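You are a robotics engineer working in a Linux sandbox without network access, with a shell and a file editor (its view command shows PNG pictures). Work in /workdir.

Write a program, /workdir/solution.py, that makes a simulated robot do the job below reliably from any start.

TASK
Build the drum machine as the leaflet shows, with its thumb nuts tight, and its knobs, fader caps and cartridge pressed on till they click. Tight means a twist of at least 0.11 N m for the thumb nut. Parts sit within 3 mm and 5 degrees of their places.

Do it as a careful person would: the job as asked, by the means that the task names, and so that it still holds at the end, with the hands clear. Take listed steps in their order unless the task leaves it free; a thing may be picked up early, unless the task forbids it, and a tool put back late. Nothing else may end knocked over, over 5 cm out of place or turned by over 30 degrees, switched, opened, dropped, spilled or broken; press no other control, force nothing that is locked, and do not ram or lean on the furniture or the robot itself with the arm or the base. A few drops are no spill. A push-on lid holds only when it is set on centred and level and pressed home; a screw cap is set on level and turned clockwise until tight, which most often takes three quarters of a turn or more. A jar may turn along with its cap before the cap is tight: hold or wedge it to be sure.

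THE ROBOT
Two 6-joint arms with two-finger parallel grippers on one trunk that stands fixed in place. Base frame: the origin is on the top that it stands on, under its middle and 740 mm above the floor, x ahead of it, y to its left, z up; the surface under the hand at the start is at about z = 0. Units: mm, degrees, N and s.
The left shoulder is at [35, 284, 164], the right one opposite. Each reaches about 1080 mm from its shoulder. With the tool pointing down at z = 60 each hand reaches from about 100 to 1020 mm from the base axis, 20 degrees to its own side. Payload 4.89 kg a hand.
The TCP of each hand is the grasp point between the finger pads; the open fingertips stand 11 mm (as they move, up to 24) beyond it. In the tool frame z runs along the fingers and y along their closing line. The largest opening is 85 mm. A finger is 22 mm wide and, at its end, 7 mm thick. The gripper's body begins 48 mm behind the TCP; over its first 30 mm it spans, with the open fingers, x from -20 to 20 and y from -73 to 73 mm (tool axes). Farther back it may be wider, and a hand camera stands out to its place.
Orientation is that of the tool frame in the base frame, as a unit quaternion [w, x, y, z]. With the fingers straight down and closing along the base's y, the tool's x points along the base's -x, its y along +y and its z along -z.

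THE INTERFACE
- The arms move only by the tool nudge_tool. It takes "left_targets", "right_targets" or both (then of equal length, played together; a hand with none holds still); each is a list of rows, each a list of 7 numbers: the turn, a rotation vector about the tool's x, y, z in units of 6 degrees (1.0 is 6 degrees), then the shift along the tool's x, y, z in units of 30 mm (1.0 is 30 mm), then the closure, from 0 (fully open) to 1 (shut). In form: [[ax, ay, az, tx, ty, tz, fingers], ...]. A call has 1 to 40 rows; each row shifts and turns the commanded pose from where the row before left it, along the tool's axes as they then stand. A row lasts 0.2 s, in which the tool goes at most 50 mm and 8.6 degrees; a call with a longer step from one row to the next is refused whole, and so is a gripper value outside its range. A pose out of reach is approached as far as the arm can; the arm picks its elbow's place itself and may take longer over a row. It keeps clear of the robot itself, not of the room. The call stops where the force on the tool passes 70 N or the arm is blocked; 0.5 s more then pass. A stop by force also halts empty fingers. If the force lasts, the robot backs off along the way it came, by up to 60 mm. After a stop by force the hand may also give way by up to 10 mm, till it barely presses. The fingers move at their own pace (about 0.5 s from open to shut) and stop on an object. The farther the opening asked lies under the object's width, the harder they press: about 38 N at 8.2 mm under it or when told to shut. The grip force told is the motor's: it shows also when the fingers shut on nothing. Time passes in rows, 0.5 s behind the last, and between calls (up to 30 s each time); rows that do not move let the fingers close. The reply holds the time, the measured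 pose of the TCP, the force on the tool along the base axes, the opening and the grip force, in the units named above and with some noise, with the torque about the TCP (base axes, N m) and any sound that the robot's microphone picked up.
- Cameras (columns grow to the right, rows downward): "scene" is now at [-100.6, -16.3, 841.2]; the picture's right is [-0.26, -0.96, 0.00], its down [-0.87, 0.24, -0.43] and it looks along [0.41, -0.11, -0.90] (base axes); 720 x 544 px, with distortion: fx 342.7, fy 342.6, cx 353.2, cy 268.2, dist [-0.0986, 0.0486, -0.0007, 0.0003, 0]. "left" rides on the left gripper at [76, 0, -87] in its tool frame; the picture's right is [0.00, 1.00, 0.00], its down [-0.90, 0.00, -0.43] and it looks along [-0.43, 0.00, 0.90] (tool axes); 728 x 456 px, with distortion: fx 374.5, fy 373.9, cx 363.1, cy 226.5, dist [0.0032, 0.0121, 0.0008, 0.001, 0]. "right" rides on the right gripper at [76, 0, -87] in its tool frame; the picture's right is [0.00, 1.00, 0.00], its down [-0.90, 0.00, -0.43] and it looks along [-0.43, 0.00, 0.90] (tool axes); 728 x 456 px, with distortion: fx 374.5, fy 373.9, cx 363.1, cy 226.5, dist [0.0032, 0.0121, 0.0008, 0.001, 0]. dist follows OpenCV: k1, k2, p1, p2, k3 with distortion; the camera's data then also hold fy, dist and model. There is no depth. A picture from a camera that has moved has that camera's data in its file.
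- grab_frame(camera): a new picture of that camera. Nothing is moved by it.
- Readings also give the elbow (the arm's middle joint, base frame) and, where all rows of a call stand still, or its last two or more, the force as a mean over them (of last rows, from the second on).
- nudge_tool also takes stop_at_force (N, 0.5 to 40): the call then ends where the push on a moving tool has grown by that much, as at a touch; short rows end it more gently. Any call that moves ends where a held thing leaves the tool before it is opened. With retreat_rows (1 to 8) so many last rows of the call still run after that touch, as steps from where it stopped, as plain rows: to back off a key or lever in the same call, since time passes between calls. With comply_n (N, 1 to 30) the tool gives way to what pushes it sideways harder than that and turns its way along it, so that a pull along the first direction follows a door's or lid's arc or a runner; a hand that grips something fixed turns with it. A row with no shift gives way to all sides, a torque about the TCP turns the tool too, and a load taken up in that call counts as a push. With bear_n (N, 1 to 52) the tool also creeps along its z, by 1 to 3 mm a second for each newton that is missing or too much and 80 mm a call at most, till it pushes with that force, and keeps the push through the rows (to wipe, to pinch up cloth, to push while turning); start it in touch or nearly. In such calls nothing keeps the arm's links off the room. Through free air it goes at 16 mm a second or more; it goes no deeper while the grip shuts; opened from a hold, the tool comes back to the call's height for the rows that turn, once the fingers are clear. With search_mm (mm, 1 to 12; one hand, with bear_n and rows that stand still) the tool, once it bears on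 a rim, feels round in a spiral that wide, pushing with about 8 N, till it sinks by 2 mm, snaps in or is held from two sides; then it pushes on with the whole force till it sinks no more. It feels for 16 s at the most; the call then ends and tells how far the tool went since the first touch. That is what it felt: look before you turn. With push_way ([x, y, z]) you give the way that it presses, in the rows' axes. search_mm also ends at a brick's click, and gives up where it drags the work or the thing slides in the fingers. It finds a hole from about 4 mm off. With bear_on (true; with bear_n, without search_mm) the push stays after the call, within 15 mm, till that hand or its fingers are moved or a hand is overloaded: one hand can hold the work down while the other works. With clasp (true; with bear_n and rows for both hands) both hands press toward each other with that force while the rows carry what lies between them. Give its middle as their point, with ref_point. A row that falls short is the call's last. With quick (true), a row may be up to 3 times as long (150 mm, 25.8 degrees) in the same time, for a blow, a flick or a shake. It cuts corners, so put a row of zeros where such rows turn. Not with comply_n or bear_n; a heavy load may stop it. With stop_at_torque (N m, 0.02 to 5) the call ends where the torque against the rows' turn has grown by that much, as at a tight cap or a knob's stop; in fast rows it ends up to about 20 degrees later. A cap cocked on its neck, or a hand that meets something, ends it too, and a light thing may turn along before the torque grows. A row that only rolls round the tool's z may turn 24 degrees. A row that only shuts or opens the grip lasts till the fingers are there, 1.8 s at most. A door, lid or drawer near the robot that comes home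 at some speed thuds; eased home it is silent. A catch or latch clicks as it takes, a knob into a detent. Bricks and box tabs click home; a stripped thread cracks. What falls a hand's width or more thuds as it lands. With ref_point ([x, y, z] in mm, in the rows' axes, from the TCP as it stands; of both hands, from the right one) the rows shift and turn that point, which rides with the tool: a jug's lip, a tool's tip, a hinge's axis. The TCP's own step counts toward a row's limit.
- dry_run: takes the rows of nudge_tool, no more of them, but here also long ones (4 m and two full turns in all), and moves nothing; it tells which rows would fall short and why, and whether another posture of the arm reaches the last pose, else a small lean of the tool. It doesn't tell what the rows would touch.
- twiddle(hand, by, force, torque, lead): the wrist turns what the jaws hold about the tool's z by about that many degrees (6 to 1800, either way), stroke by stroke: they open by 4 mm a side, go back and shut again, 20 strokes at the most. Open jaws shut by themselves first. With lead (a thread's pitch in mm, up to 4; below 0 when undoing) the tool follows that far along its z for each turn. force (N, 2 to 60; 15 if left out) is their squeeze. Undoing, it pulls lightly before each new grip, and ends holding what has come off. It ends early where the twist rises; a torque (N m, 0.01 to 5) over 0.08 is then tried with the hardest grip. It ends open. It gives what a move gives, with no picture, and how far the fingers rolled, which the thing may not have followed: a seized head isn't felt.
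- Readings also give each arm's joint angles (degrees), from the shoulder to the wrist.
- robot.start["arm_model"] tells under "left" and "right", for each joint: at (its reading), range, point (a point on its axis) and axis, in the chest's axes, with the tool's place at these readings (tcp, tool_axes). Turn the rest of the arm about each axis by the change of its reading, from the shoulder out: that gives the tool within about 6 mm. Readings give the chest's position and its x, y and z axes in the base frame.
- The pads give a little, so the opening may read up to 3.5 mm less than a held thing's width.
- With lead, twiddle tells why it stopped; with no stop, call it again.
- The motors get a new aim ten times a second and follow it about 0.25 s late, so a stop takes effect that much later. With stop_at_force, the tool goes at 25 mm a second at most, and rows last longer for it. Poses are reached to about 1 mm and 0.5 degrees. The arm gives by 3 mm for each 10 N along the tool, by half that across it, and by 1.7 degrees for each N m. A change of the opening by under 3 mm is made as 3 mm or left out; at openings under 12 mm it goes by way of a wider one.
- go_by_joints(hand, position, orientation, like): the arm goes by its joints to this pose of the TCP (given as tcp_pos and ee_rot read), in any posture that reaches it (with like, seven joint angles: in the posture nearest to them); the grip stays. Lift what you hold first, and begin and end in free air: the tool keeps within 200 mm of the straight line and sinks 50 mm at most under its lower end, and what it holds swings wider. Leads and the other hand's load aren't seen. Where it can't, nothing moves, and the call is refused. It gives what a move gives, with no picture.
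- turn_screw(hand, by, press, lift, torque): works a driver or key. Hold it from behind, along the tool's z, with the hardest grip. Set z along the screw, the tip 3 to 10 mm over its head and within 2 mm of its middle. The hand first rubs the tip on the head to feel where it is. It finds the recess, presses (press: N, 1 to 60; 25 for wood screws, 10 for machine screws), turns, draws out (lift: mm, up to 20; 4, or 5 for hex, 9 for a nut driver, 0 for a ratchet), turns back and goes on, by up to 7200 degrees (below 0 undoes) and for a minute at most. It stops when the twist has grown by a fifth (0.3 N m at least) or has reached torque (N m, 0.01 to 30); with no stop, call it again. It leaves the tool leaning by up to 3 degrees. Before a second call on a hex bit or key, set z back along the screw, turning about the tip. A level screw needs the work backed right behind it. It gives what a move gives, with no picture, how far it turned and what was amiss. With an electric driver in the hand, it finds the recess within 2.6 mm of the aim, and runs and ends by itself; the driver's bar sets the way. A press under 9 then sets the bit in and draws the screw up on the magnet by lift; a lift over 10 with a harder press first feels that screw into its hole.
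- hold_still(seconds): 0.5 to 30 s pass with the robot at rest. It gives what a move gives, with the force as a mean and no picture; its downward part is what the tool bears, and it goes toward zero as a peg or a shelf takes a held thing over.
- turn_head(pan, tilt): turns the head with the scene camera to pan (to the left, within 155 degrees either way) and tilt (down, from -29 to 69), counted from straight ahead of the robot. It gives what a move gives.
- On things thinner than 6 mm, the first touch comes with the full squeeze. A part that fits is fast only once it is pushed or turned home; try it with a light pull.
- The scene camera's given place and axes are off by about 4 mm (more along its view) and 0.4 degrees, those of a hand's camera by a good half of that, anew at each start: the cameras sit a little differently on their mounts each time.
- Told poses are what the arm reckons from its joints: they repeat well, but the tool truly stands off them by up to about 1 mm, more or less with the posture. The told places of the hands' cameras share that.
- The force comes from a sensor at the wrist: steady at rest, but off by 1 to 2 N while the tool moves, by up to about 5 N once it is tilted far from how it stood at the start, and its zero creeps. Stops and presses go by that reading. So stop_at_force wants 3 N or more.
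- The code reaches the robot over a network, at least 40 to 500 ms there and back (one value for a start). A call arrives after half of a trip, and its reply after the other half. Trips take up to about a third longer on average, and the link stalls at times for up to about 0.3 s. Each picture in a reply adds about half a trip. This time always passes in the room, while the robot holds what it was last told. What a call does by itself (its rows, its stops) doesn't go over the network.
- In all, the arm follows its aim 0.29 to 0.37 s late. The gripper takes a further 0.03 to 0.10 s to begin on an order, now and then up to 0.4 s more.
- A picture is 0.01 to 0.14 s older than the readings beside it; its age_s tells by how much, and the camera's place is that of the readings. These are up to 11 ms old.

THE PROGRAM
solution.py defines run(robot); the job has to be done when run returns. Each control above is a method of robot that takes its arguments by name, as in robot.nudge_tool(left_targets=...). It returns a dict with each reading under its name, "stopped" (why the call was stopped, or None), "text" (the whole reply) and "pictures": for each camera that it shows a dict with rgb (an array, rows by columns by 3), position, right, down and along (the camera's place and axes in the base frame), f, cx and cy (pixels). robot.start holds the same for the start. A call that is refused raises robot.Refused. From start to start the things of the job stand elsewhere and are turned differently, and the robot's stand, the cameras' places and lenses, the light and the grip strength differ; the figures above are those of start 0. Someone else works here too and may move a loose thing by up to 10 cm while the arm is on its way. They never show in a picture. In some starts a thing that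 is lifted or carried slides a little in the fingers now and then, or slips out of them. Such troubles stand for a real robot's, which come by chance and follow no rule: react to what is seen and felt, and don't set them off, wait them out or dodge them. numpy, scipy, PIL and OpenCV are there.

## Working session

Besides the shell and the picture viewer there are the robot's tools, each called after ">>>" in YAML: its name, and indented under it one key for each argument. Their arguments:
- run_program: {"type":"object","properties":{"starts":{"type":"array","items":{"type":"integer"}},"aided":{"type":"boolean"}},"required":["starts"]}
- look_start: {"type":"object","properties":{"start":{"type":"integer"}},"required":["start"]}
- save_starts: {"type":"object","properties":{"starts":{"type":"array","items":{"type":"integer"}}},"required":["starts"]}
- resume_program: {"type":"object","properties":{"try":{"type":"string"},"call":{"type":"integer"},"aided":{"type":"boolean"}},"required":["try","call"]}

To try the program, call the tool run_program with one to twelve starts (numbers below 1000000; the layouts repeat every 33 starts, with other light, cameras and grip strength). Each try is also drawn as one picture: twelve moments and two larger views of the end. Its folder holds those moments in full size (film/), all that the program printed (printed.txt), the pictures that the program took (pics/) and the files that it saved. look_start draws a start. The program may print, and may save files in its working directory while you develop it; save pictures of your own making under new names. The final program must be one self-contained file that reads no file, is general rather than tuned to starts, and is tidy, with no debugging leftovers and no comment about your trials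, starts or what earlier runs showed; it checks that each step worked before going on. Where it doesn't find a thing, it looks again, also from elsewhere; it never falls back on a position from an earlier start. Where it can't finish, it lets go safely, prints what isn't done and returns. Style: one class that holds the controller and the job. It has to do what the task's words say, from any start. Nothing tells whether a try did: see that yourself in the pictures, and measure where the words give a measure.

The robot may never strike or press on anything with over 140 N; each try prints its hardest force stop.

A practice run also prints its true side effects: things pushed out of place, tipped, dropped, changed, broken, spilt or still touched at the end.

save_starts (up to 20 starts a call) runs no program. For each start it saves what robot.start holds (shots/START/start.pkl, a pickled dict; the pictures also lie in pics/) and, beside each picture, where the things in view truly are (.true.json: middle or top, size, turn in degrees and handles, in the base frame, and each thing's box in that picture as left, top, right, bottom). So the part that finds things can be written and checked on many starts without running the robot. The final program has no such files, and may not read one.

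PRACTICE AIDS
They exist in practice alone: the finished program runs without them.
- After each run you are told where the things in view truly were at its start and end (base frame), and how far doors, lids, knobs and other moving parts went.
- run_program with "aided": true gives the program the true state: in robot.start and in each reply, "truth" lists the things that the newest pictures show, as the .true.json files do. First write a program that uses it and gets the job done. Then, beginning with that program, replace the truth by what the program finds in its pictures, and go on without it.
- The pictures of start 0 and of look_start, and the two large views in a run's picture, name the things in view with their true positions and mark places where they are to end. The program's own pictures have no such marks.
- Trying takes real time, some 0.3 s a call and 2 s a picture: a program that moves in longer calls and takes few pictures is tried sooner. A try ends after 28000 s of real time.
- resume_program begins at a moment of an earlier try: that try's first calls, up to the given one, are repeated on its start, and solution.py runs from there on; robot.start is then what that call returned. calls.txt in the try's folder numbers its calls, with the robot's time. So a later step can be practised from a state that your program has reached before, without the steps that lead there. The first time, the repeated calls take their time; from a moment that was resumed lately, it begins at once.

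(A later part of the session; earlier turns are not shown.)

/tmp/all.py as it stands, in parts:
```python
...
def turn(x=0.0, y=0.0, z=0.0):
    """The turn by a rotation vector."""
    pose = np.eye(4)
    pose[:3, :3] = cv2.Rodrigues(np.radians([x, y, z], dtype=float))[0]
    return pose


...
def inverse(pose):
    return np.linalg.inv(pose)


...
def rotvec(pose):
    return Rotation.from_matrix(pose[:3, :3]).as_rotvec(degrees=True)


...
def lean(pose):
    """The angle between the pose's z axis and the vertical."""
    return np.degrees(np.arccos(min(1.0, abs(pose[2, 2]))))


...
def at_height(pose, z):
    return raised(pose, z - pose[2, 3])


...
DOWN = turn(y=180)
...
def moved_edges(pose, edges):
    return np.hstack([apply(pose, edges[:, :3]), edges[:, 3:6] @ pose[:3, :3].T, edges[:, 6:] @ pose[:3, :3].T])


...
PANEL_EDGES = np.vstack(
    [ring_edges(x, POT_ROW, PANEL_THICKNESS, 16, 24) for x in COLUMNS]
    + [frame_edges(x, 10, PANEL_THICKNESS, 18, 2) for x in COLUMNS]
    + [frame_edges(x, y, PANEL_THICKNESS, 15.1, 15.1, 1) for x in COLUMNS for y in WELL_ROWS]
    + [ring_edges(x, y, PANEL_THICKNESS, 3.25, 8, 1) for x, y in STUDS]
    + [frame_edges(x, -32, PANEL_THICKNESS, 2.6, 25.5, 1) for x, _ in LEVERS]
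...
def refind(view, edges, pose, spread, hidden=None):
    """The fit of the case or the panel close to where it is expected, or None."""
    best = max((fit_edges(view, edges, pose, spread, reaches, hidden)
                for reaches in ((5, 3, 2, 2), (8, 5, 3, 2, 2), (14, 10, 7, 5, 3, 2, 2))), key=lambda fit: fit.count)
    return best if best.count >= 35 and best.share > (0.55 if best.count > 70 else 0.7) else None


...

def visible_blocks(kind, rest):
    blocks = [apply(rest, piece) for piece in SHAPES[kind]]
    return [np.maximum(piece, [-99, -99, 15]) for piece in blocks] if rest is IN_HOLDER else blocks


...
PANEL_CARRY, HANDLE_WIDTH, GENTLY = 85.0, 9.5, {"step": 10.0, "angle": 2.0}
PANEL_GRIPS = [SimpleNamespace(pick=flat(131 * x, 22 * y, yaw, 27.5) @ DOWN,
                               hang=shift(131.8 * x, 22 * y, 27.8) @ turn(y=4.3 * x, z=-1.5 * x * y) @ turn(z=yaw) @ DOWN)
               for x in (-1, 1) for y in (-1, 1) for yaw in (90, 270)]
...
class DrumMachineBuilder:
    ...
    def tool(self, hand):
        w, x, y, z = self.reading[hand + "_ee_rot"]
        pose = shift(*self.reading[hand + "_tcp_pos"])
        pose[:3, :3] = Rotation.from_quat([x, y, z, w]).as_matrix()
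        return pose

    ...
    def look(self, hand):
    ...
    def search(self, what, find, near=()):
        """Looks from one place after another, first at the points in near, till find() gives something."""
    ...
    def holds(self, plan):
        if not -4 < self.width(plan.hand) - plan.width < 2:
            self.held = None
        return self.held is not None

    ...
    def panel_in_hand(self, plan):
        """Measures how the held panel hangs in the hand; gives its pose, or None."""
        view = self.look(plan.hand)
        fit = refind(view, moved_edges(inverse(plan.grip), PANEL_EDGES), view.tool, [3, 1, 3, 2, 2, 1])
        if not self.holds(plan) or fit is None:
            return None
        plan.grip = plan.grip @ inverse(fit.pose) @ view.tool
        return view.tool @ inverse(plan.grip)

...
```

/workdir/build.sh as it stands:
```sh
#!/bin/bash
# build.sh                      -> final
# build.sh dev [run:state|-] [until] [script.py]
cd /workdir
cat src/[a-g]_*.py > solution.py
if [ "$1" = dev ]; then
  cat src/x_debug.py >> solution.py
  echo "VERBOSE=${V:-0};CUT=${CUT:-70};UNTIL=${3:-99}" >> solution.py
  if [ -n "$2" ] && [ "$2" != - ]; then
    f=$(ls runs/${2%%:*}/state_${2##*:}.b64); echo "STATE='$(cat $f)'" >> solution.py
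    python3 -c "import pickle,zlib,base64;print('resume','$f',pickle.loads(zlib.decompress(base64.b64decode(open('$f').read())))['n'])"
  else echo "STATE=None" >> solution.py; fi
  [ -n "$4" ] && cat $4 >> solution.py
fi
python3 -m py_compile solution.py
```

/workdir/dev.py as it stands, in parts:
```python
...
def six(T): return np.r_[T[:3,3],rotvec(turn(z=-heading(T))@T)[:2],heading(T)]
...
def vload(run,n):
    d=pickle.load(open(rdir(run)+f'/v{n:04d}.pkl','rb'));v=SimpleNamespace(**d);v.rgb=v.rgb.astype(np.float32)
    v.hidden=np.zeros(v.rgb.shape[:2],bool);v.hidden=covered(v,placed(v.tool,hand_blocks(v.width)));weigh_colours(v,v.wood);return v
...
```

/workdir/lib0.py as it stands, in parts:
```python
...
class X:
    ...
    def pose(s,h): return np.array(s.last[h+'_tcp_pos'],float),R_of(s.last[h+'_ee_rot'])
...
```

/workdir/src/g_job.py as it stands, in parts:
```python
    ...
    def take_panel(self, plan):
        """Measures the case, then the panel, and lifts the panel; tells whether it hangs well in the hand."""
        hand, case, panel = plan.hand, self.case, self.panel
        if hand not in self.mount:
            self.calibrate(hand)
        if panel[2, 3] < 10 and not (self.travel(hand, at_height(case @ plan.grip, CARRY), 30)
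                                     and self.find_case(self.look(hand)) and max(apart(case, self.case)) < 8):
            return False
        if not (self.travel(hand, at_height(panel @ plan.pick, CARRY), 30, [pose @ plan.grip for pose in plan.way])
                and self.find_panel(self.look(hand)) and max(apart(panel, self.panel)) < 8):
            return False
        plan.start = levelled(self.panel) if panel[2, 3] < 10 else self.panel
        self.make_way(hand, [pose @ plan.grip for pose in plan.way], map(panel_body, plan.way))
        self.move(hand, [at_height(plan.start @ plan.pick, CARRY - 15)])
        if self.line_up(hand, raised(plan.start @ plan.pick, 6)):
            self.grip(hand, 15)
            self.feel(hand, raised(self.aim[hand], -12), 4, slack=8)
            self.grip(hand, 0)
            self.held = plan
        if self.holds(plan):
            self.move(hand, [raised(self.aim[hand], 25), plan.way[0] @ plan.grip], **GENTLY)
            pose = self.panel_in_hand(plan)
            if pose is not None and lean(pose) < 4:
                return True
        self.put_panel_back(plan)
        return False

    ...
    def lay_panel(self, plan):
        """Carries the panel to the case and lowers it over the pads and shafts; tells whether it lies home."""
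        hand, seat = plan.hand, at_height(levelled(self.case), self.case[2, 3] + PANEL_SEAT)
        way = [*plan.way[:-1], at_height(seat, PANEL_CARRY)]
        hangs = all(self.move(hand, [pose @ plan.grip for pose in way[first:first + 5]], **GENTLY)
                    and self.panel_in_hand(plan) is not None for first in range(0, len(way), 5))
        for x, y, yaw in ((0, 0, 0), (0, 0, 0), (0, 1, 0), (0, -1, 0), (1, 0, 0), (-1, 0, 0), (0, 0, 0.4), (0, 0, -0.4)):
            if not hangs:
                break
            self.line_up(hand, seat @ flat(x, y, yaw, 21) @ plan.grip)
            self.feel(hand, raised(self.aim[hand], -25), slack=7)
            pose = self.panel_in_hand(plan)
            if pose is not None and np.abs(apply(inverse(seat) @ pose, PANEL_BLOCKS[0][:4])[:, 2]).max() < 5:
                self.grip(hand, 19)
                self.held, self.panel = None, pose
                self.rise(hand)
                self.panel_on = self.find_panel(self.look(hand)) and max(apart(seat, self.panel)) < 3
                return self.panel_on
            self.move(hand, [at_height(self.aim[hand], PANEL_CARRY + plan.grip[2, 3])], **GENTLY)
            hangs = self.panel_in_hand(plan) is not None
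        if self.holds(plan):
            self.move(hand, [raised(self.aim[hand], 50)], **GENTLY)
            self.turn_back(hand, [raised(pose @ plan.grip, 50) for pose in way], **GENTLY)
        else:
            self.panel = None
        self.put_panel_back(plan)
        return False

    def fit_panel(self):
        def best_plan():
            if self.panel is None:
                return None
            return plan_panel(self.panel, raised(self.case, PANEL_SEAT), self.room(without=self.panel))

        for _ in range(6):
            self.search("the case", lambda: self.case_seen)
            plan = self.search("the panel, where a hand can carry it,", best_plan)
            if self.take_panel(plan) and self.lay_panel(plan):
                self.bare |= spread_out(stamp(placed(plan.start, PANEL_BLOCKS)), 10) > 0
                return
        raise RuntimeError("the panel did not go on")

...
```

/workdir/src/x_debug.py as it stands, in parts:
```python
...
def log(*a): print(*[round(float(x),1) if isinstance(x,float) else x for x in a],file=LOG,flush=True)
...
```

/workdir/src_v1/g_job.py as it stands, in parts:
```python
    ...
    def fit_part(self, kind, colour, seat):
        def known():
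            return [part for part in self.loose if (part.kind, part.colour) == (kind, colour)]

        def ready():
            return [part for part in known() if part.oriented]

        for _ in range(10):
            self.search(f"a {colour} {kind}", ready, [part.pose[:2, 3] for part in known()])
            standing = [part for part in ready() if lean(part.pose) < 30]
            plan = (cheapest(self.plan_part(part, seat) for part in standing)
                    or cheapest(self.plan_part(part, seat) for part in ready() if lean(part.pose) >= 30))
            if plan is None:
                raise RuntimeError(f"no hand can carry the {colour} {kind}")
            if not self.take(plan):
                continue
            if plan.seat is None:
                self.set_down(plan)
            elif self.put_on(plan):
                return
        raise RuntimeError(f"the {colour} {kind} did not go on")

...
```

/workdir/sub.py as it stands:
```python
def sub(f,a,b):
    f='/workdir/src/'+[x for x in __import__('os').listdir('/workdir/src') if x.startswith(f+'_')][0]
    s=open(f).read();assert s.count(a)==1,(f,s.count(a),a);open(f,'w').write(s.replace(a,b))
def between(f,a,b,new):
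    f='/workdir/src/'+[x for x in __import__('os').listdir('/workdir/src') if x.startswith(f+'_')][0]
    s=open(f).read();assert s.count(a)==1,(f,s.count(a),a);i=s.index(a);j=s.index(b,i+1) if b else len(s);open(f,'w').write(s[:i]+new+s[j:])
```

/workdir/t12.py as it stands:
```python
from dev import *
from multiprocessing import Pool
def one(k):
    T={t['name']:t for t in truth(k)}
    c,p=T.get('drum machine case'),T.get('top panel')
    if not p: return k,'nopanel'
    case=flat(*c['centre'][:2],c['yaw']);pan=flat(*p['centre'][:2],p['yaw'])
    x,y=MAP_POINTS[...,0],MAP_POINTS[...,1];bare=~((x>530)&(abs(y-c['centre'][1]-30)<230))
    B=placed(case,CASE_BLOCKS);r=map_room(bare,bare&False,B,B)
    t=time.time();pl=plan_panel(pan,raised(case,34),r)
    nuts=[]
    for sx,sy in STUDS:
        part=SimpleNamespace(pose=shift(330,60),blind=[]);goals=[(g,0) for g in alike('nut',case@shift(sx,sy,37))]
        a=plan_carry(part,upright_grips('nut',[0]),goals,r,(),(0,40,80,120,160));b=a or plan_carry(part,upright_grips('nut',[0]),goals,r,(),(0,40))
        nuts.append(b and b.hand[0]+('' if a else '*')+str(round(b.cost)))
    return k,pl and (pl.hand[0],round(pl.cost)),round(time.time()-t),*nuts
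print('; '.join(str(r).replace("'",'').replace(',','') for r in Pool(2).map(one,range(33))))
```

View /workdir/view/a.png

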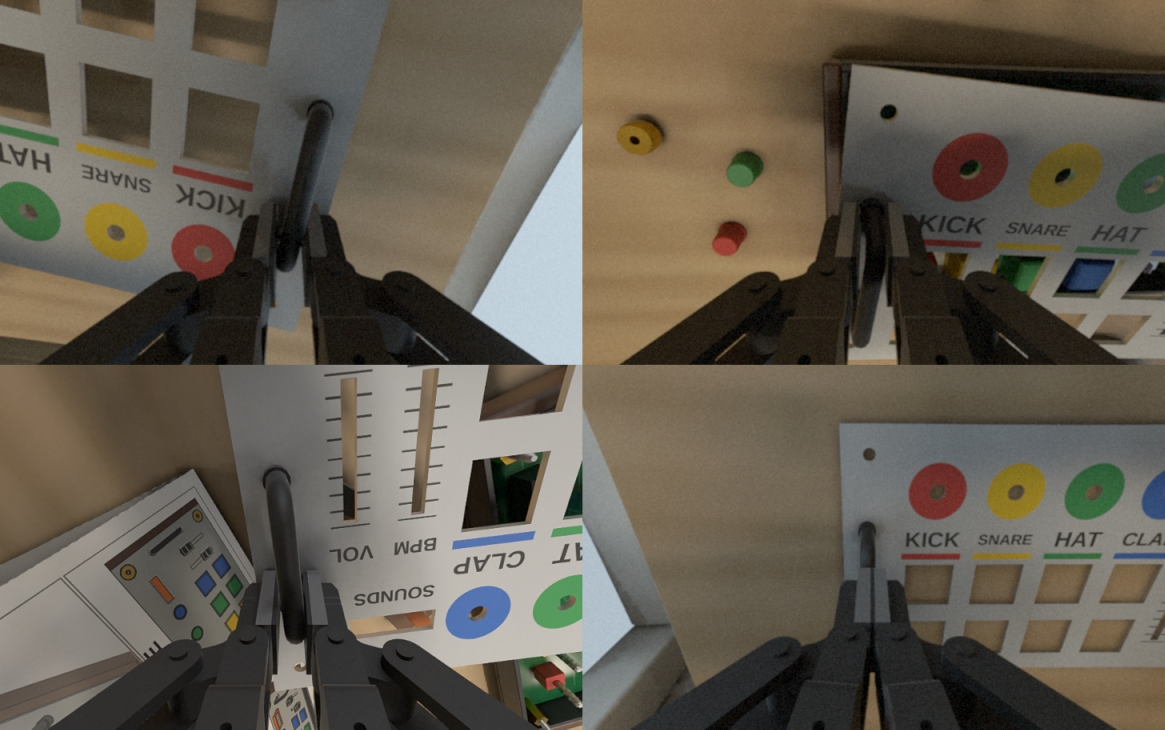

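```bash
cd /workdir && cat > s1.py <<'E'
from sub import *
between('g','''        view = self.look(plan.hand)
        fit = refind(view, moved_edges''','''        plan.grip = plan.grip @ inverse(fit.pose)''','''        view = self.look(plan.hand)
        fit = find_held_panel(view, plan.grip)
        if not self.holds(plan) or fit is None:
            return None
''')
sub('d','''def visible_blocks''','''def find_held_panel(view, grip):
    """The tool's pose at which this grip would put the panel where it is seen to hang; it may have turned or sagged."""
    edges = moved_edges(inverse(grip), PANEL_EDGES)
    fits = (refind(view, edges, view.tool @ turn(sag, pitch, yaw), [3, 1, 3, 2, 2, 2])
            for sag, pitch, yaw in itertools.product((0, -3, 3), (0, -4, 4), (0, -4, 4, -8, 8)))
    return max((fit for fit in fits if fit is not None), key=lambda fit: fit.count, default=None)


def visible_blocks''')
E
python3 s1.py; cat > s1.py <<'E'
from dev import *
for run,n,g in (('028_start11',202,(-131.8,22,91.5)),('028_start11',247,(-131.8,22,-88.5)),('028_start1',205,(131.8,22,88.5)),('028_start1',203,(131.8,22,88.5)),('028_start11',224,(-131.8,22,-88.5))):
    v=vload(run,n);G=min((k.hang for k in PANEL_GRIPS),key=lambda h:np.abs(six(h@DOWN)[[0,1,5]]-g).sum())
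    t=time.time();f=find_held_panel(v,G)
    print(round(time.time()-t,1),f and (f.count,round(f.share,2),six(f.pose@inverse(G)),rotvec(inverse(v.tool)@f.pose)),[(t['centre'],t['yaw'],t['tilt']) for t in v.truth if 'panel' in t['name']])
    E=moved_edges(inverse(G),PANEL_EDGES)
    print([(a,k.count) for a in itertools.product((0,-3,3),(0,-4,4),(0,-4,4,-8,8)) for k in [refind(v,E,v.tool@turn(*a),[3,1,3,2,2,2])] if k][:20])
E
python3 s1.py; grep held runs/028_start11/log.txt | cut -c1-110 | head -30
```

```text
1.3 (np.int64(143), np.float64(0.97), array([ 212.68, -641.46,   75.35,    4.69,    2.72,   86.55]), array([-2.06, -4.19, 10.32])) [([214.0, -640.0, 92.0], 87.0, 6)]
[((0, 0, 8), np.int64(143)), ((-3, 0, 8), np.int64(143)), ((-3, -4, 8), np.int64(143)), ((-3, 4, 4), np.int64(143)), ((-3, 4, 8), np.int64(143))]
1.3 (np.int64(150), np.float64(0.87), array([ 305.6 , -296.25,   80.19,    3.66,    1.66,  -94.96]), array([1.63, 3.33, 6.34])) [([304.0, -297.0, 98.0], -95.0, 4)]
[((0, 0, 4), np.int64(148)), ((0, 4, 4), np.int64(148)), ((0, 4, 8), np.int64(148)), ((3, 0, 4), np.int64(149)), ((3, 0, 8), np.int64(147)), ((3, -4, 4), np.int64(148)), ((3, 4, 8), np.int64(150))]
1.2 (np.int64(117), np.float64(0.98), array([ 373.44, -347.47,   83.24,    0.36,   -0.55,  -18.71]), array([ 0.22, -0.06, -4.05])) [([373.0, -347.0, 101.0], -19.0, 1)]
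[((0, 0, -4), np.int64(116)), ((0, -4, -4), np.int64(116)), ((0, -4, -8), np.int64(116)), ((0, 4, -4), np.int64(116)), ((-3, 0, -4), np.int64(116)), ((-3, 4, -4), np.int64(117)), ((3, 0, 0), np.int64(116)), ((3, 0, -4), np.int64(116)), ((3, -4, -4), np.int64(116))]
1.3 (np.int64(121), np.float64(1.0), array([ 368.09, -449.35,   84.64,    0.33,   -0.13,   24.73]), array([-0.3 ,  0.03, -0.32])) [([368.0, -449.0, 103.0], 25.0, 0)]
[((0, 0, 0), np.int64(121)), ((0, -4, 0), np.int64(120)), ((0, 4, 0), np.int64(121)), ((-3, 0, 0), np.int64(120)), ((-3, -4, -4), np.int64(120)), ((-3, 4, 0), np.int64(121)), ((-3, 4, -4), np.int64(121))]
1.5 None [([213.0, -645.0, 18.0], 88.0, 0)]
[]
  held #31 pad [0.1 0.  0.1] [-0.   0.2  0. ] 0.82 60 [(array([ 0.3,  0.7, -0.5]), 0)]
  held #52 pad [-0.   0.3  0.2] [-0.1  0.   0. ] 0.88 65 [(array([ 0.5, -0.4, -0.7]), 0)]
  held #69 pad [-0.6  0.2  0.8] [-0.  -0.8 -0. ] 0.83 59 [(array([ 0.7, -1.1,  0.2]), 1)]
  held #89 pad [0.  0.3 0.5] [-0.1  0.1  0. ] 0.92 67 [(array([ 0.3, -0.4, -0.6]), 0)]
  held #112 pad [ 0.6 -0.  -2.2] [ 0.   0.8 -0. ] 0.60 43 [(array([ 0.9, -0.4,  0.2]), 0)]
  held #129 pad [-0.1  0.2  1. ] [-0.1 -0.3  0. ] 0.79 58 [(array([-0.1,  0. , -0.3]), 0)]
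  held #149 pad [ 0.3 -0.2 -2.2] [ 0.1  0.8 -0. ] 0.76 57 [(array([ 0.8,  1.1, -0.4]), 0)]
  held #169 pad [ 0.2  0.2 -1.7] [-0.   0.5 -0. ] 0.85 62 [(array([ 0.7, -1.2, -0.5]), 0)]
  !#223 nudge r  [186.7, -774.5, 77.1] F [0.0, 0.3, -0.6] w 0.0 stopped in row 7 (right hand): the held thing 
  held #296 nut [-0.6  0.2  0.8] [-0. -0. -0.] 0.53 27 [(array([ 0.2, -0.5, -0.1]), 0)]
  held #320 nut [-0.1  0.2  1.3] [-0.  -0.1 -0. ] 0.92 47 [(array([0.6, 1. , 0.3]), 1)]
  held #349 nut [0.  0.4 1.6] [-0.1  0.1 -0. ] 0.71 36 [(array([ 0.6, -0.6,  0.1]), 1)]
  held #388 nut [-0.2  0.2  1.3] [-0.  -0.2 -0. ] 0.82 42 [(array([0.4, 0.2, 0. ]), 0)]
  held #409 knob [-0.6  0.2  1.6] [-0.  -0.5 -0. ] 0.90 43 [(array([0.7, 0.5, 1. ]), 0)]
  held #431 knob [-0.4  0.3  1.2] [-0.  -0.4  0. ] 0.57 27 [(array([ 0.1,  0.7, -0. ]), 0)]
  held #449 knob [-0.3  0.2  1.9] [-0.  -0.3  0. ] 0.96 45 []
  held #469 knob [-0.9  0.2  2.3] [-0.  -0.8 -0. ] 0.75 36 []
  held #506 cap [-0.6 -0.   0.6] [-0.  -0.5  0. ] 0.95 39 []
  held #546 cap [-0.7 -0.   0.8] [-0.  -0.6  0. ] 0.83 34 []
  held #566 cartridge [-1.4  0.5 -1.3] [-0.1 -1.   0.1] 0.42 21 []
```

```bash
cd /workdir && cat > s1.py <<'E'
from sub import *
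sub('g','if pose is not None and lean(pose) < 4:','if pose is not None and lean(pose) < 8:')
sub('g','way = [*plan.way[:-1], at_height(seat, PANEL_CARRY)]','way = plan.way[:-1] + [at_height(seat, PANEL_CARRY)] * 2')
sub('g','''        for _ in range(6):
            self.search("the case", lambda: self.case_seen)
            plan = self.search("the panel''','''        for _ in range(10):
            self.search("the case", lambda: self.case_seen)
            plan = self.search("the panel''')
E
python3 s1.py; timeout 550 python3 t12.py; ./build.sh dev 028_start17:13
```

```text
(0 (r 3) 3 l0 l0 r0 l0); (1 (r 3) 2 l0 l0 l0 r0); (2 (r 2) 2 r0 l0 r0 l0); (3 (l 1) 1 None None None None); (4 (r 2) 2 l0 l0 r0 r0); (5 (r 2) 2 l0 l0 r0 l0); (6 (r 0) 1 r0 l0 r0 l0); (7 (r 0) 1 l0 l0 l0 r0); (8 (r 2) 2 l0 l0 r0 r0); (9 (r 1) 1 l0 l0 r0 r0); (10 (l 3) 5 l0 l0 r0 r0); (11 nopanel); (12 (r 1) 1 r0 r17 r0 l0); (13 (r 2) 3 l0 l0 r0 r0); (14 (r 1) 1 r0 l0 r0 l0); (15 (r 1) 1 l0 l0 r0 r0); (16 (r 0) 1 l0 l0 l0 r0); (17 (r 1) 1 None None None None); (18 (r 1) 1 r0 l0 r0 l0); (19 (r 4) 4 r0 r0 r0 l0); (20 (l 17) 4 l0 l0 r0 r0); (21 (l 2) 4 r0 l0 r0 l0); (22 (r 1) 2 l0 l0 r0 r0); (23 (r 2) 2 l0 l0 r0 r0); (24 (r 0) 1 r0 l0 r0 l0); (25 (r 2) 2 l0 l0 l0 r0); (26 (r 3) 3 l0 l0 r0 r0); (27 (r 9) 2 None None None None); (28 (r 1) 1 r0 l0 r0 l0); (29 (r 1) 1 r0 l0 r0 l0); (30 (r 1) 1 r0 l0 r0 l0); (31 (r 2) 2 r0 l0 r0 l0); (32 (r 0) 1 l0 l0 r0 r0)
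resume runs/028_start17/state_13.b64 306
```

>>> resume_program:
  try: "028_start17"
  call: 306
  aided: true

```text
start 17: the program ran to its end; ended at 1552 s after 209 calls; force stops 0; side effects: none; picture: runs/031_start17/film.png
truly, at the start (base frame, mm): drum machine case middle [313.0, -100.0, 25.0], turned -90.0 degrees; red pad middle [133.0, -32.0, 15.0], turned -35.0 degrees; red pad middle [336.0, 334.0, 15.0], turned -131.0 degrees; yellow pad middle [364.0, 122.0, 15.0], turned -148.0 degrees; yellow pad middle [193.0, 310.0, 15.0], turned 132.0 degrees; green pad middle [129.0, 129.0, 15.0], turned 61.0 degrees; green pad middle [367.0, 198.0, 15.0], turned 64.0 degrees; blue pad middle [163.0, 49.0, 15.0], turned -85.0 degrees; blue pad middle [473.0, 144.0, 15.0], turned -140.0 degrees; top panel middle [352.0, -436.0, 18.0], turned -15.0 degrees; thumb nut middle [277.0, 254.0, 8.0], turned 3.0 degrees; thumb nut middle [80.0, 35.0, 8.0], turned 129.0 degrees; thumb nut middle [295.0, 95.0, 8.0], turned 22.0 degrees; red knob middle [501.0, 63.0, 9.0], turned -63.0 degrees; yellow knob middle [422.0, 189.0, 9.0], turned 0.0 degrees; green knob middle [451.0, 271.0, 9.0], turned -117.0 degrees
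truly, at the end (base frame, mm): drum machine case middle [312.0, -101.0, 25.0], turned -90.0 degrees; red pad middle [300.0, -9.0, 29.0], turned 0.0 degrees; red pad middle [257.0, -9.0, 29.0], turned -90.0 degrees; yellow pad middle [301.0, -53.0, 29.0], turned -180.0 degrees; yellow pad middle [257.0, -53.0, 29.0], turned 90.0 degrees; green pad middle [257.0, -97.0, 29.0], turned 0.0 degrees; green pad middle [301.0, -97.0, 29.0], turned 90.0 degrees; blue pad middle [258.0, -141.0, 29.0], turned -90.0 degrees; blue pad middle [302.0, -141.0, 29.0], turned -180.0 degrees; top panel middle [313.0, -101.0, 52.0], turned -90.0 degrees; thumb nut middle [243.0, -231.0, 44.0], turned -90.0 degrees; thumb nut middle [383.0, -230.0, 44.0], turned 106.0 degrees; thumb nut middle [381.0, 30.0, 44.0], turned -22.0 degrees; thumb nut middle [241.0, 29.0, 44.0], turned 91.0 degrees; red knob middle [361.0, -8.0, 47.0], turned -51.0 degrees; yellow knob middle [362.0, -52.0, 47.0], turned -11.0 degrees
The drum machine is built.
```

```bash
cd /workdir && cat > chk.sh <<'E'
#!/bin/bash
for d in runs/$1_*; do echo "## $d"; grep -E '^ *!|END|RELAY.*nut|nut.*RELAY' $d/log.txt | grep -v '!case #[0-9]* True' | cut -c1-${2:-170} | awk '/!scout/{n++;next} {if(n)print "   scouts",n;n=0;print}' | head -${3:-14}; done
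E
chmod +x chk.sh; ./chk.sh 031; ./build.sh dev
```

```text
## runs/031_start17
 take #306 yellow nut right [154.1 379.2   0.    0.    0.   -0.2] cost 77 RELAY [444.9 100.1  30.6   0.  -24.  120. ] tool [  0.  -24.  149.8]
END #515 t=1552
```

View /workdir/runs/031_start17/film.png

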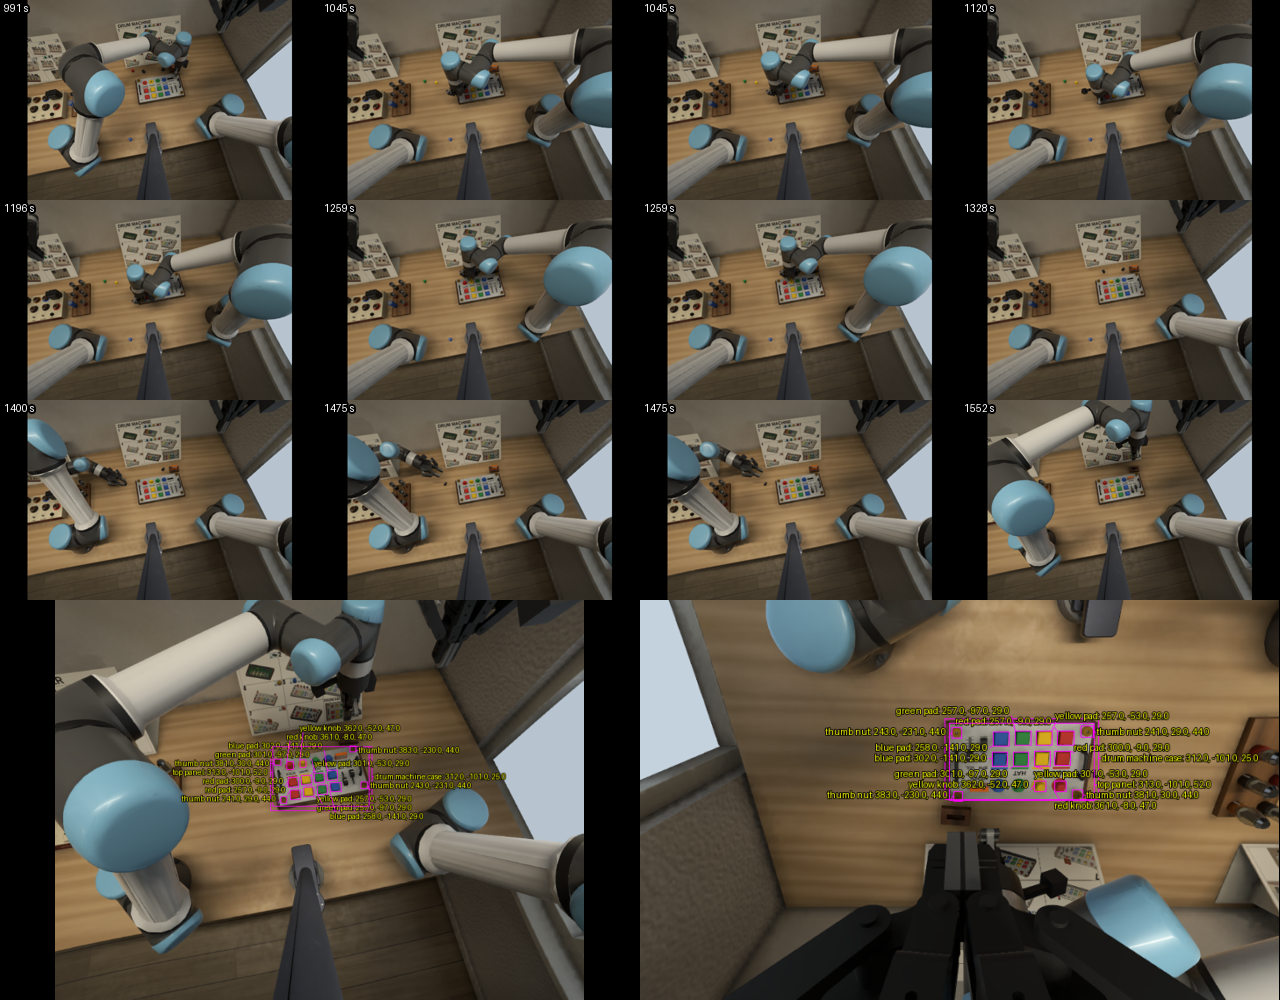

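>>> run_program:
  starts: [13,14,15,16,18,19,20,21]
  aided: true

```text
start 13: the program ran to its end; ended at 479 s after 235 calls; force stops 0; side effects: none; picture: runs/032_start13/film.png
truly, at the start (base frame, mm): drum machine case middle [306.0, -269.0, 25.0], turned -92.0 degrees; red pad middle [366.0, -61.0, 15.0], turned -7.0 degrees; red pad middle [173.0, 164.0, 15.0], turned 90.0 degrees; yellow pad middle [455.0, -49.0, 15.0], turned 13.0 degrees; yellow pad middle [399.0, 111.0, 15.0], turned -101.0 degrees; green pad middle [146.0, -95.0, 15.0], turned -136.0 degrees; green pad middle [449.0, -258.0, 15.0], turned 135.0 degrees; blue pad middle [487.0, -133.0, 15.0], turned -110.0 degrees; blue pad middle [539.0, 45.0, 15.0], turned 143.0 degrees; top panel middle [110.0, -708.0, 18.0], turned -90.0 degrees; thumb nut middle [121.0, -173.0, 8.0], turned 169.0 degrees; thumb nut middle [107.0, -34.0, 8.0], turned -130.0 degrees; thumb nut middle [156.0, -8.0, 8.0], turned 166.0 degrees; thumb nut middle [214.0, -19.0, 8.0], turned -19.0 degrees; red knob middle [603.0, -26.0, 9.0], turned 77.0 degrees; yellow knob middle [284.0, -69.0, 9.0], turned -176.0 degrees
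truly, at the end (base frame, mm): drum machine case middle [305.0, -268.0, 25.0], turned -92.0 degrees; red pad middle [254.0, -175.0, 29.0], turned -2.0 degrees; red pad middle [298.0, -175.0, 29.0], turned 88.0 degrees; yellow pad middle [297.0, -220.0, 29.0], turned -2.0 degrees; yellow pad middle [252.0, -218.0, 29.0], turned -92.0 degrees; green pad middle [251.0, -262.0, 29.0], turned -92.0 degrees; green pad middle [295.0, -263.0, 29.0], turned 88.0 degrees; blue pad middle [249.0, -306.0, 29.0], turned -92.0 degrees; blue pad middle [293.0, -307.0, 29.0], turned 88.0 degrees; top panel middle [110.0, -708.0, 18.0], turned -90.0 degrees; thumb nut middle [121.0, -173.0, 8.0], turned 169.0 degrees; thumb nut middle [107.0, -34.0, 8.0], turned -130.0 degrees; thumb nut middle [156.0, -8.0, 8.0], turned 166.0 degrees; thumb nut middle [214.0, -19.0, 8.0], turned -19.0 degrees; red knob middle [603.0, -26.0, 9.0], turned 77.0 degrees; yellow knob middle [284.0, -69.0, 9.0], turned -176.0 degrees
Stopped: the panel, where a hand can carry it, was not found. Not done: panel, thumb nut, thumb nut, thumb nut, thumb nut, red knob, yellow knob, green knob, blue knob, fader cap, fader cap, cartridge.

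start 14: the program ran to its end; ended at 1569 s after 494 calls; force stops 0; side effects: none; picture: runs/032_start14/film.png
truly, at the start (base frame, mm): drum machine case middle [305.0, -236.0, 25.0], turned -99.0 degrees; red pad middle [148.0, 203.0, 15.0], turned -48.0 degrees; red pad middle [132.0, 135.0, 15.0], turned 56.0 degrees; yellow pad middle [343.0, 184.0, 15.0], turned 98.0 degrees; yellow pad middle [293.0, 11.0, 15.0], turned 18.0 degrees; green pad middle [464.0, -90.0, 15.0], turned -117.0 degrees; green pad middle [53.0, -140.0, 15.0], turned 14.0 degrees; blue pad middle [198.0, 82.0, 15.0], turned -22.0 degrees; blue pad middle [559.0, 127.0, 15.0], turned 75.0 degrees; top panel middle [377.0, -619.0, 18.0], turned 162.0 degrees; thumb nut middle [462.0, -27.0, 8.0], turned 131.0 degrees; thumb nut middle [447.0, 55.0, 8.0], turned -33.0 degrees; thumb nut middle [562.0, 60.0, 8.0], turned -125.0 degrees; thumb nut middle [373.0, -22.0, 8.0], turned -143.0 degrees; red knob middle [209.0, -22.0, 9.0], turned -87.0 degrees; yellow knob middle [475.0, 154.0, 9.0], turned -21.0 degrees
truly, at the end (base frame, mm): drum machine case middle [304.0, -236.0, 25.0], turned -99.0 degrees; red pad middle [264.0, -137.0, 29.0], turned -99.0 degrees; red pad middle [307.0, -144.0, 29.0], turned 81.0 degrees; yellow pad middle [257.0, -180.0, 29.0], turned 81.0 degrees; yellow pad middle [301.0, -187.0, 29.0], turned -9.0 degrees; green pad middle [250.0, -224.0, 29.0], turned -100.0 degrees; green pad middle [294.0, -231.0, 29.0], turned -9.0 degrees; blue pad middle [288.0, -274.0, 29.0], turned -99.0 degrees; blue pad middle [244.0, -267.0, 29.0], turned -9.0 degrees; top panel middle [305.0, -237.0, 52.0], turned -99.0 degrees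; thumb nut middle [215.0, -354.0, 44.0], turned 61.0 degrees; thumb nut middle [393.0, -118.0, 44.0], turned -86.0 degrees; thumb nut middle [354.0, -375.0, 44.0], turned 165.0 degrees; thumb nut middle [255.0, -97.0, 44.0], turned 169.0 degrees; red knob middle [367.0, -153.0, 47.0], turned -88.0 degrees; yellow knob middle [361.0, -196.0, 47.0], turned -59.0 degrees
The drum machine is built.

start 15: the program ran to its end; ended at 1488 s after 491 calls; force stops 0; side effects: none; picture: runs/032_start15/film.png
truly, at the start (base frame, mm): drum machine case middle [319.0, -270.0, 25.0], turned -92.0 degrees; red pad middle [159.0, -77.0, 15.0], turned -130.0 degrees; red pad middle [89.0, 99.0, 15.0], turned 123.0 degrees; yellow pad middle [182.0, -207.0, 15.0], turned 33.0 degrees; yellow pad middle [303.0, 74.0, 15.0], turned -99.0 degrees; green pad middle [337.0, 180.0, 15.0], turned -137.0 degrees; green pad middle [402.0, 116.0, 15.0], turned 95.0 degrees; blue pad middle [404.0, -9.0, 15.0], turned -104.0 degrees; blue pad middle [146.0, 170.0, 15.0], turned 79.0 degrees; top panel middle [208.0, -643.0, 18.0], turned -143.0 degrees; thumb nut middle [502.0, -39.0, 8.0], turned 67.0 degrees; thumb nut middle [280.0, -24.0, 8.0], turned -103.0 degrees; thumb nut middle [480.0, -126.0, 8.0], turned 84.0 degrees; thumb nut middle [198.0, 80.0, 8.0], turned -56.0 degrees; red knob middle [168.0, 8.0, 9.0], turned -26.0 degrees; yellow knob middle [193.0, 128.0, 9.0], turned -179.0 degrees
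truly, at the end (base frame, mm): drum machine case middle [317.0, -268.0, 25.0], turned -92.0 degrees; red pad middle [309.0, -176.0, 29.0], turned -92.0 degrees; red pad middle [266.0, -174.0, 29.0], turned 88.0 degrees; yellow pad middle [264.0, -219.0, 29.0], turned -2.0 degrees; yellow pad middle [308.0, -220.0, 29.0], turned -92.0 degrees; green pad middle [263.0, -263.0, 29.0], turned 178.0 degrees; green pad middle [307.0, -264.0, 29.0], turned 88.0 degrees; blue pad middle [305.0, -308.0, 29.0], turned -92.0 degrees; blue pad middle [261.0, -307.0, 29.0], turned 88.0 degrees; top panel middle [317.0, -268.0, 52.0], turned -92.0 degrees; thumb nut middle [243.0, -396.0, 44.0], turned 4.0 degrees; thumb nut middle [383.0, -401.0, 44.0], turned -151.0 degrees; thumb nut middle [392.0, -141.0, 44.0], turned 62.0 degrees; thumb nut middle [252.0, -136.0, 44.0], turned -94.0 degrees; red knob middle [370.0, -178.0, 47.0], turned -18.0 degrees; yellow knob middle [369.0, -222.0, 47.0], turned 169.0 degrees
The drum machine is built.

start 16: the program ran to its end; ended at 1593 s after 517 calls; force stops 0; side effects: none; picture: runs/032_start16/film.png
truly, at the start (base frame, mm): drum machine case middle [269.0, -122.0, 25.0], turned -86.0 degrees; red pad middle [468.0, 176.0, 15.0], turned 124.0 degrees; red pad middle [398.0, 120.0, 15.0], turned 68.0 degrees; yellow pad middle [-1.0, 131.0, 15.0], turned -75.0 degrees; yellow pad middle [95.0, 56.0, 15.0], turned -109.0 degrees; green pad middle [370.0, 186.0, 15.0], turned 81.0 degrees; green pad middle [117.0, -248.0, 15.0], turned 145.0 degrees; blue pad middle [334.0, 103.0, 15.0], turned 15.0 degrees; blue pad middle [119.0, -148.0, 15.0], turned -173.0 degrees; top panel middle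 [301.0, -478.0, 18.0], turned -100.0 degrees; thumb nut middle [418.0, -70.0, 8.0], turned 123.0 degrees; thumb nut middle [396.0, 47.0, 8.0], turned -32.0 degrees; thumb nut middle [220.0, 97.0, 8.0], turned 109.0 degrees; thumb nut middle [546.0, 180.0, 8.0], turned -131.0 degrees; red knob middle [376.0, 260.0, 9.0], turned -59.0 degrees; yellow knob middle [121.0, 229.0, 9.0], turned 164.0 degrees
truly, at the end (base frame, mm): drum machine case middle [266.0, -121.0, 25.0], turned -86.0 degrees; red pad middle [248.0, -30.0, 29.0], turned 94.0 degrees; red pad middle [204.0, -33.0, 29.0], turned 4.0 degrees; yellow pad middle [207.0, -77.0, 29.0], turned 4.0 degrees; yellow pad middle [252.0, -74.0, 29.0], turned -86.0 degrees; green pad middle [211.0, -121.0, 29.0], turned 4.0 degrees; green pad middle [255.0, -118.0, 29.0], turned -176.0 degrees; blue pad middle [214.0, -165.0, 29.0], turned 5.0 degrees; blue pad middle [258.0, -162.0, 29.0], turned -175.0 degrees; top panel middle [265.0, -120.0, 52.0], turned -86.0 degrees; thumb nut middle [326.0, 14.0, 44.0], turned 102.0 degrees; thumb nut middle [186.0, 3.0, 44.0], turned -90.0 degrees; thumb nut middle [206.0, -256.0, 44.0], turned 52.0 degrees; thumb nut middle [345.0, -246.0, 44.0], turned 151.0 degrees; red knob middle [309.0, -26.0, 47.0], turned -105.0 degrees; yellow knob middle [312.0, -70.0, 47.0], turned 118.0 degrees
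The drum machine is built.

start 18: the program ran to its end; ended at 1583 s after 504 calls; force stops 0; side effects: none; picture: runs/032_start18/film.png
truly, at the start (base frame, mm): drum machine case middle [333.0, -294.0, 25.0], turned -90.0 degrees; red pad middle [131.0, 67.0, 15.0], turned 13.0 degrees; red pad middle [420.0, -35.0, 15.0], turned 164.0 degrees; yellow pad middle [197.0, -212.0, 15.0], turned 51.0 degrees; yellow pad middle [471.0, -235.0, 15.0], turned -15.0 degrees; green pad middle [472.0, 30.0, 15.0], turned -21.0 degrees; green pad middle [117.0, -117.0, 15.0], turned -37.0 degrees; blue pad middle [195.0, -98.0, 15.0], turned -100.0 degrees; blue pad middle [321.0, -67.0, 15.0], turned -94.0 degrees; top panel middle [261.0, -665.0, 18.0], turned -166.0 degrees; thumb nut middle [342.0, 20.0, 8.0], turned 165.0 degrees; thumb nut middle [416.0, 40.0, 8.0], turned -79.0 degrees; thumb nut middle [253.0, 0.0, 8.0], turned 3.0 degrees; red knob middle [384.0, 141.0, 9.0], turned 160.0 degrees; yellow knob middle [463.0, -135.0, 9.0], turned -64.0 degrees; green knob middle [159.0, -52.0, 9.0], turned 6.0 degrees
truly, at the end (base frame, mm): drum machine case middle [331.0, -293.0, 25.0], turned -90.0 degrees; red pad middle [321.0, -201.0, 29.0], turned 0.0 degrees; red pad middle [276.0, -201.0, 29.0], turned 180.0 degrees; yellow pad middle [276.0, -245.0, 29.0], turned 90.0 degrees; yellow pad middle [320.0, -245.0, 29.0], turned 0.0 degrees; green pad middle [276.0, -289.0, 29.0], turned -90.0 degrees; green pad middle [320.0, -289.0, 29.0], turned 0.0 degrees; blue pad middle [320.0, -333.0, 29.0], turned -90.0 degrees; blue pad middle [275.0, -333.0, 29.0], turned -90.0 degrees; top panel middle [332.0, -292.0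, 52.0], turned -90.0 degrees; thumb nut middle [261.0, -163.0, 44.0], turned 37.0 degrees; thumb nut middle [260.0, -423.0, 44.0], turned 108.0 degrees; thumb nut middle [400.0, -424.0, 44.0], turned 177.0 degrees; thumb nut middle [401.0, -164.0, 44.0], turned -64.0 degrees; red knob middle [381.0, -202.0, 47.0], turned 132.0 degrees; yellow knob middle [381.0, -246.0, 47.0], turned -76.0 degrees
The drum machine is built.

start 19: the program ran to its end; ended at 1622 s after 520 calls; force stops 0; side effects: none; picture: runs/032_start19/film.png
truly, at the start (base frame, mm): drum machine case middle [194.0, -162.0, 25.0], turned 8.0 degrees; red pad middle [318.0, 299.0, 15.0], turned 6.0 degrees; red pad middle [316.0, -2.0, 15.0], turned 7.0 degrees; yellow pad middle [392.0, 125.0, 15.0], turned 137.0 degrees; green pad middle [377.0, 245.0, 15.0], turned -132.0 degrees; green pad middle [470.0, -121.0, 15.0], turned 175.0 degrees; blue pad middle [571.0, 206.0, 15.0], turned 52.0 degrees; blue pad middle [164.0, 294.0, 15.0], turned 106.0 degrees; top panel middle [322.0, -427.0, 18.0], turned -12.0 degrees; thumb nut middle [434.0, 2.0, 8.0], turned 125.0 degrees; thumb nut middle [175.0, 168.0, 8.0], turned -127.0 degrees; thumb nut middle [288.0, 166.0, 8.0], turned -36.0 degrees; thumb nut middle [225.0, 306.0, 8.0], turned -19.0 degrees; red knob middle [417.0, -132.0, 9.0], turned 120.0 degrees; yellow knob middle [496.0, 101.0, 9.0], turned -130.0 degrees; green knob middle [325.0, 114.0, 9.0], turned 73.0 degrees
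truly, at the end (base frame, mm): drum machine case middle [194.0, -165.0, 25.0], turned 8.0 degrees; red pad middle [104.0, -188.0, 29.0], turned -83.0 degrees; red pad middle [109.0, -231.0, 29.0], turned 8.0 degrees; yellow pad middle [148.0, -182.0, 29.0], turned 97.0 degrees; yellow pad middle [153.0, -226.0, 29.0], turned -82.0 degrees; green pad middle [197.0, -219.0, 29.0], turned -172.0 degrees; green pad middle [191.0, -176.0, 29.0], turned -172.0 degrees; blue pad middle [235.0, -170.0, 29.0], turned 8.0 degrees; blue pad middle [240.0, -214.0, 29.0], turned 97.0 degrees; top panel middle [194.0, -165.0, 52.0], turned 8.0 degrees; thumb nut middle [74.0, -251.0, 44.0], turned 37.0 degrees; thumb nut middle [332.0, -217.0, 44.0], turned 149.0 degrees; thumb nut middle [56.0, -112.0, 44.0], turned -67.0 degrees; thumb nut middle [313.0, -78.0, 44.0], turned -86.0 degrees; red knob middle [96.0, -127.0, 47.0], turned 87.0 degrees; yellow knob middle [139.0, -121.0, 47.0], turned 177.0 degrees
The drum machine is built.

start 20: the program ran to its end; ended at 1750 s after 545 calls; force stops 0; side effects: none; picture: runs/032_start20/film.png
truly, at the start (base frame, mm): drum machine case middle [313.0, -200.0, 25.0], turned -90.0 degrees; red pad middle [349.0, 168.0, 15.0], turned -136.0 degrees; red pad middle [187.0, -91.0, 15.0], turned -11.0 degrees; yellow pad middle [235.0, 9.0, 15.0], turned -10.0 degrees; yellow pad middle [45.0, 204.0, 15.0], turned -84.0 degrees; green pad middle [605.0, 107.0, 15.0], turned 162.0 degrees; green pad middle [474.0, -219.0, 15.0], turned -138.0 degrees; blue pad middle [249.0, 124.0, 15.0], turned -52.0 degrees; blue pad middle [164.0, 64.0, 15.0], turned 39.0 degrees; top panel middle [262.0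, -564.0, 18.0], turned 92.0 degrees; thumb nut middle [445.0, 92.0, 8.0], turned -57.0 degrees; thumb nut middle [520.0, 179.0, 8.0], turned 144.0 degrees; thumb nut middle [349.0, 38.0, 8.0], turned 24.0 degrees; thumb nut middle [189.0, 0.0, 8.0], turned -13.0 degrees; red knob middle [133.0, -37.0, 9.0], turned -25.0 degrees; yellow knob middle [140.0, -217.0, 9.0], turned -158.0 degrees
truly, at the end (base frame, mm): drum machine case middle [311.0, -199.0, 25.0], turned -90.0 degrees; red pad middle [255.0, -108.0, 29.0], turned -180.0 degrees; red pad middle [300.0, -108.0, 29.0], turned 0.0 degrees; yellow pad middle [300.0, -152.0, 29.0], turned 1.0 degrees; yellow pad middle [256.0, -152.0, 29.0], turned -90.0 degrees; green pad middle [301.0, -195.0, 29.0], turned -179.0 degrees; green pad middle [257.0, -196.0, 29.0], turned -90.0 degrees; blue pad middle [300.0, -240.0, 29.0], turned -90.0 degrees; blue pad middle [256.0, -239.0, 29.0], turned 0.0 degrees; top panel middle [312.0, -199.0, 52.0], turned -90.0 degrees; thumb nut middle [382.0, -329.0, 44.0], turned -121.0 degrees; thumb nut middle [241.0, -70.0, 44.0], turned 61.0 degrees; thumb nut middle [242.0, -330.0, 44.0], turned -35.0 degrees; thumb nut middle [381.0, -69.0, 44.0], turned -36.0 degrees; red knob middle [361.0, -107.0, 47.0], turned -15.0 degrees; yellow knob middle [361.0, -151.0, 47.0], turned -127.0 degrees
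The drum machine is built.

start 21: the program ran to its end; ended at 1621 s after 514 calls; force stops 0; side effects: none; picture: runs/032_start21/film.png
truly, at the start (base frame, mm): drum machine case middle [316.0, -173.0, 25.0], turned -90.0 degrees; red pad middle [482.0, -148.0, 15.0], turned 122.0 degrees; red pad middle [288.0, 63.0, 15.0], turned -135.0 degrees; yellow pad middle [105.0, -165.0, 15.0], turned -175.0 degrees; yellow pad middle [276.0, 149.0, 15.0], turned -111.0 degrees; green pad middle [502.0, 140.0, 15.0], turned -11.0 degrees; green pad middle [418.0, 279.0, 15.0], turned 100.0 degrees; blue pad middle [139.0, 126.0, 15.0], turned -82.0 degrees; blue pad middle [351.0, 112.0, 15.0], turned -125.0 degrees; top panel middle [307.0, -515.0, 18.0], turned 87.0 degrees; thumb nut middle [455.0, -10.0, 8.0], turned -102.0 degrees; thumb nut middle [189.0, -89.0, 8.0], turned -112.0 degrees; thumb nut middle [50.0, 101.0, 8.0], turned -59.0 degrees; thumb nut middle [271.0, 282.0, 8.0], turned 49.0 degrees; red knob middle [477.0, 84.0, 9.0], turned -75.0 degrees; yellow knob middle [439.0, -90.0, 9.0], turned 12.0 degrees
truly, at the end (base frame, mm): drum machine case middle [313.0, -173.0, 25.0], turned -89.0 degrees; red pad middle [300.0, -81.0, 29.0], turned 91.0 degrees; red pad middle [257.0, -82.0, 29.0], turned -179.0 degrees; yellow pad middle [301.0, -125.0, 29.0], turned -179.0 degrees; yellow pad middle [257.0, -126.0, 29.0], turned -179.0 degrees; green pad middle [258.0, -170.0, 29.0], turned 1.0 degrees; green pad middle [302.0, -169.0, 29.0], turned 91.0 degrees; blue pad middle [258.0, -214.0, 29.0], turned -89.0 degrees; blue pad middle [303.0, -213.0, 29.0], turned -179.0 degrees; top panel middle [313.0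, -172.0, 52.0], turned -89.0 degrees; thumb nut middle [381.0, -42.0, 44.0], turned -147.0 degrees; thumb nut middle [245.0, -304.0, 44.0], turned -150.0 degrees; thumb nut middle [385.0, -302.0, 44.0], turned -81.0 degrees; thumb nut middle [241.0, -44.0, 44.0], turned 7.0 degrees; red knob middle [361.0, -80.0, 47.0], turned -82.0 degrees; yellow knob middle [362.0, -124.0, 47.0], turned 24.0 degrees
The drum machine is built.
```

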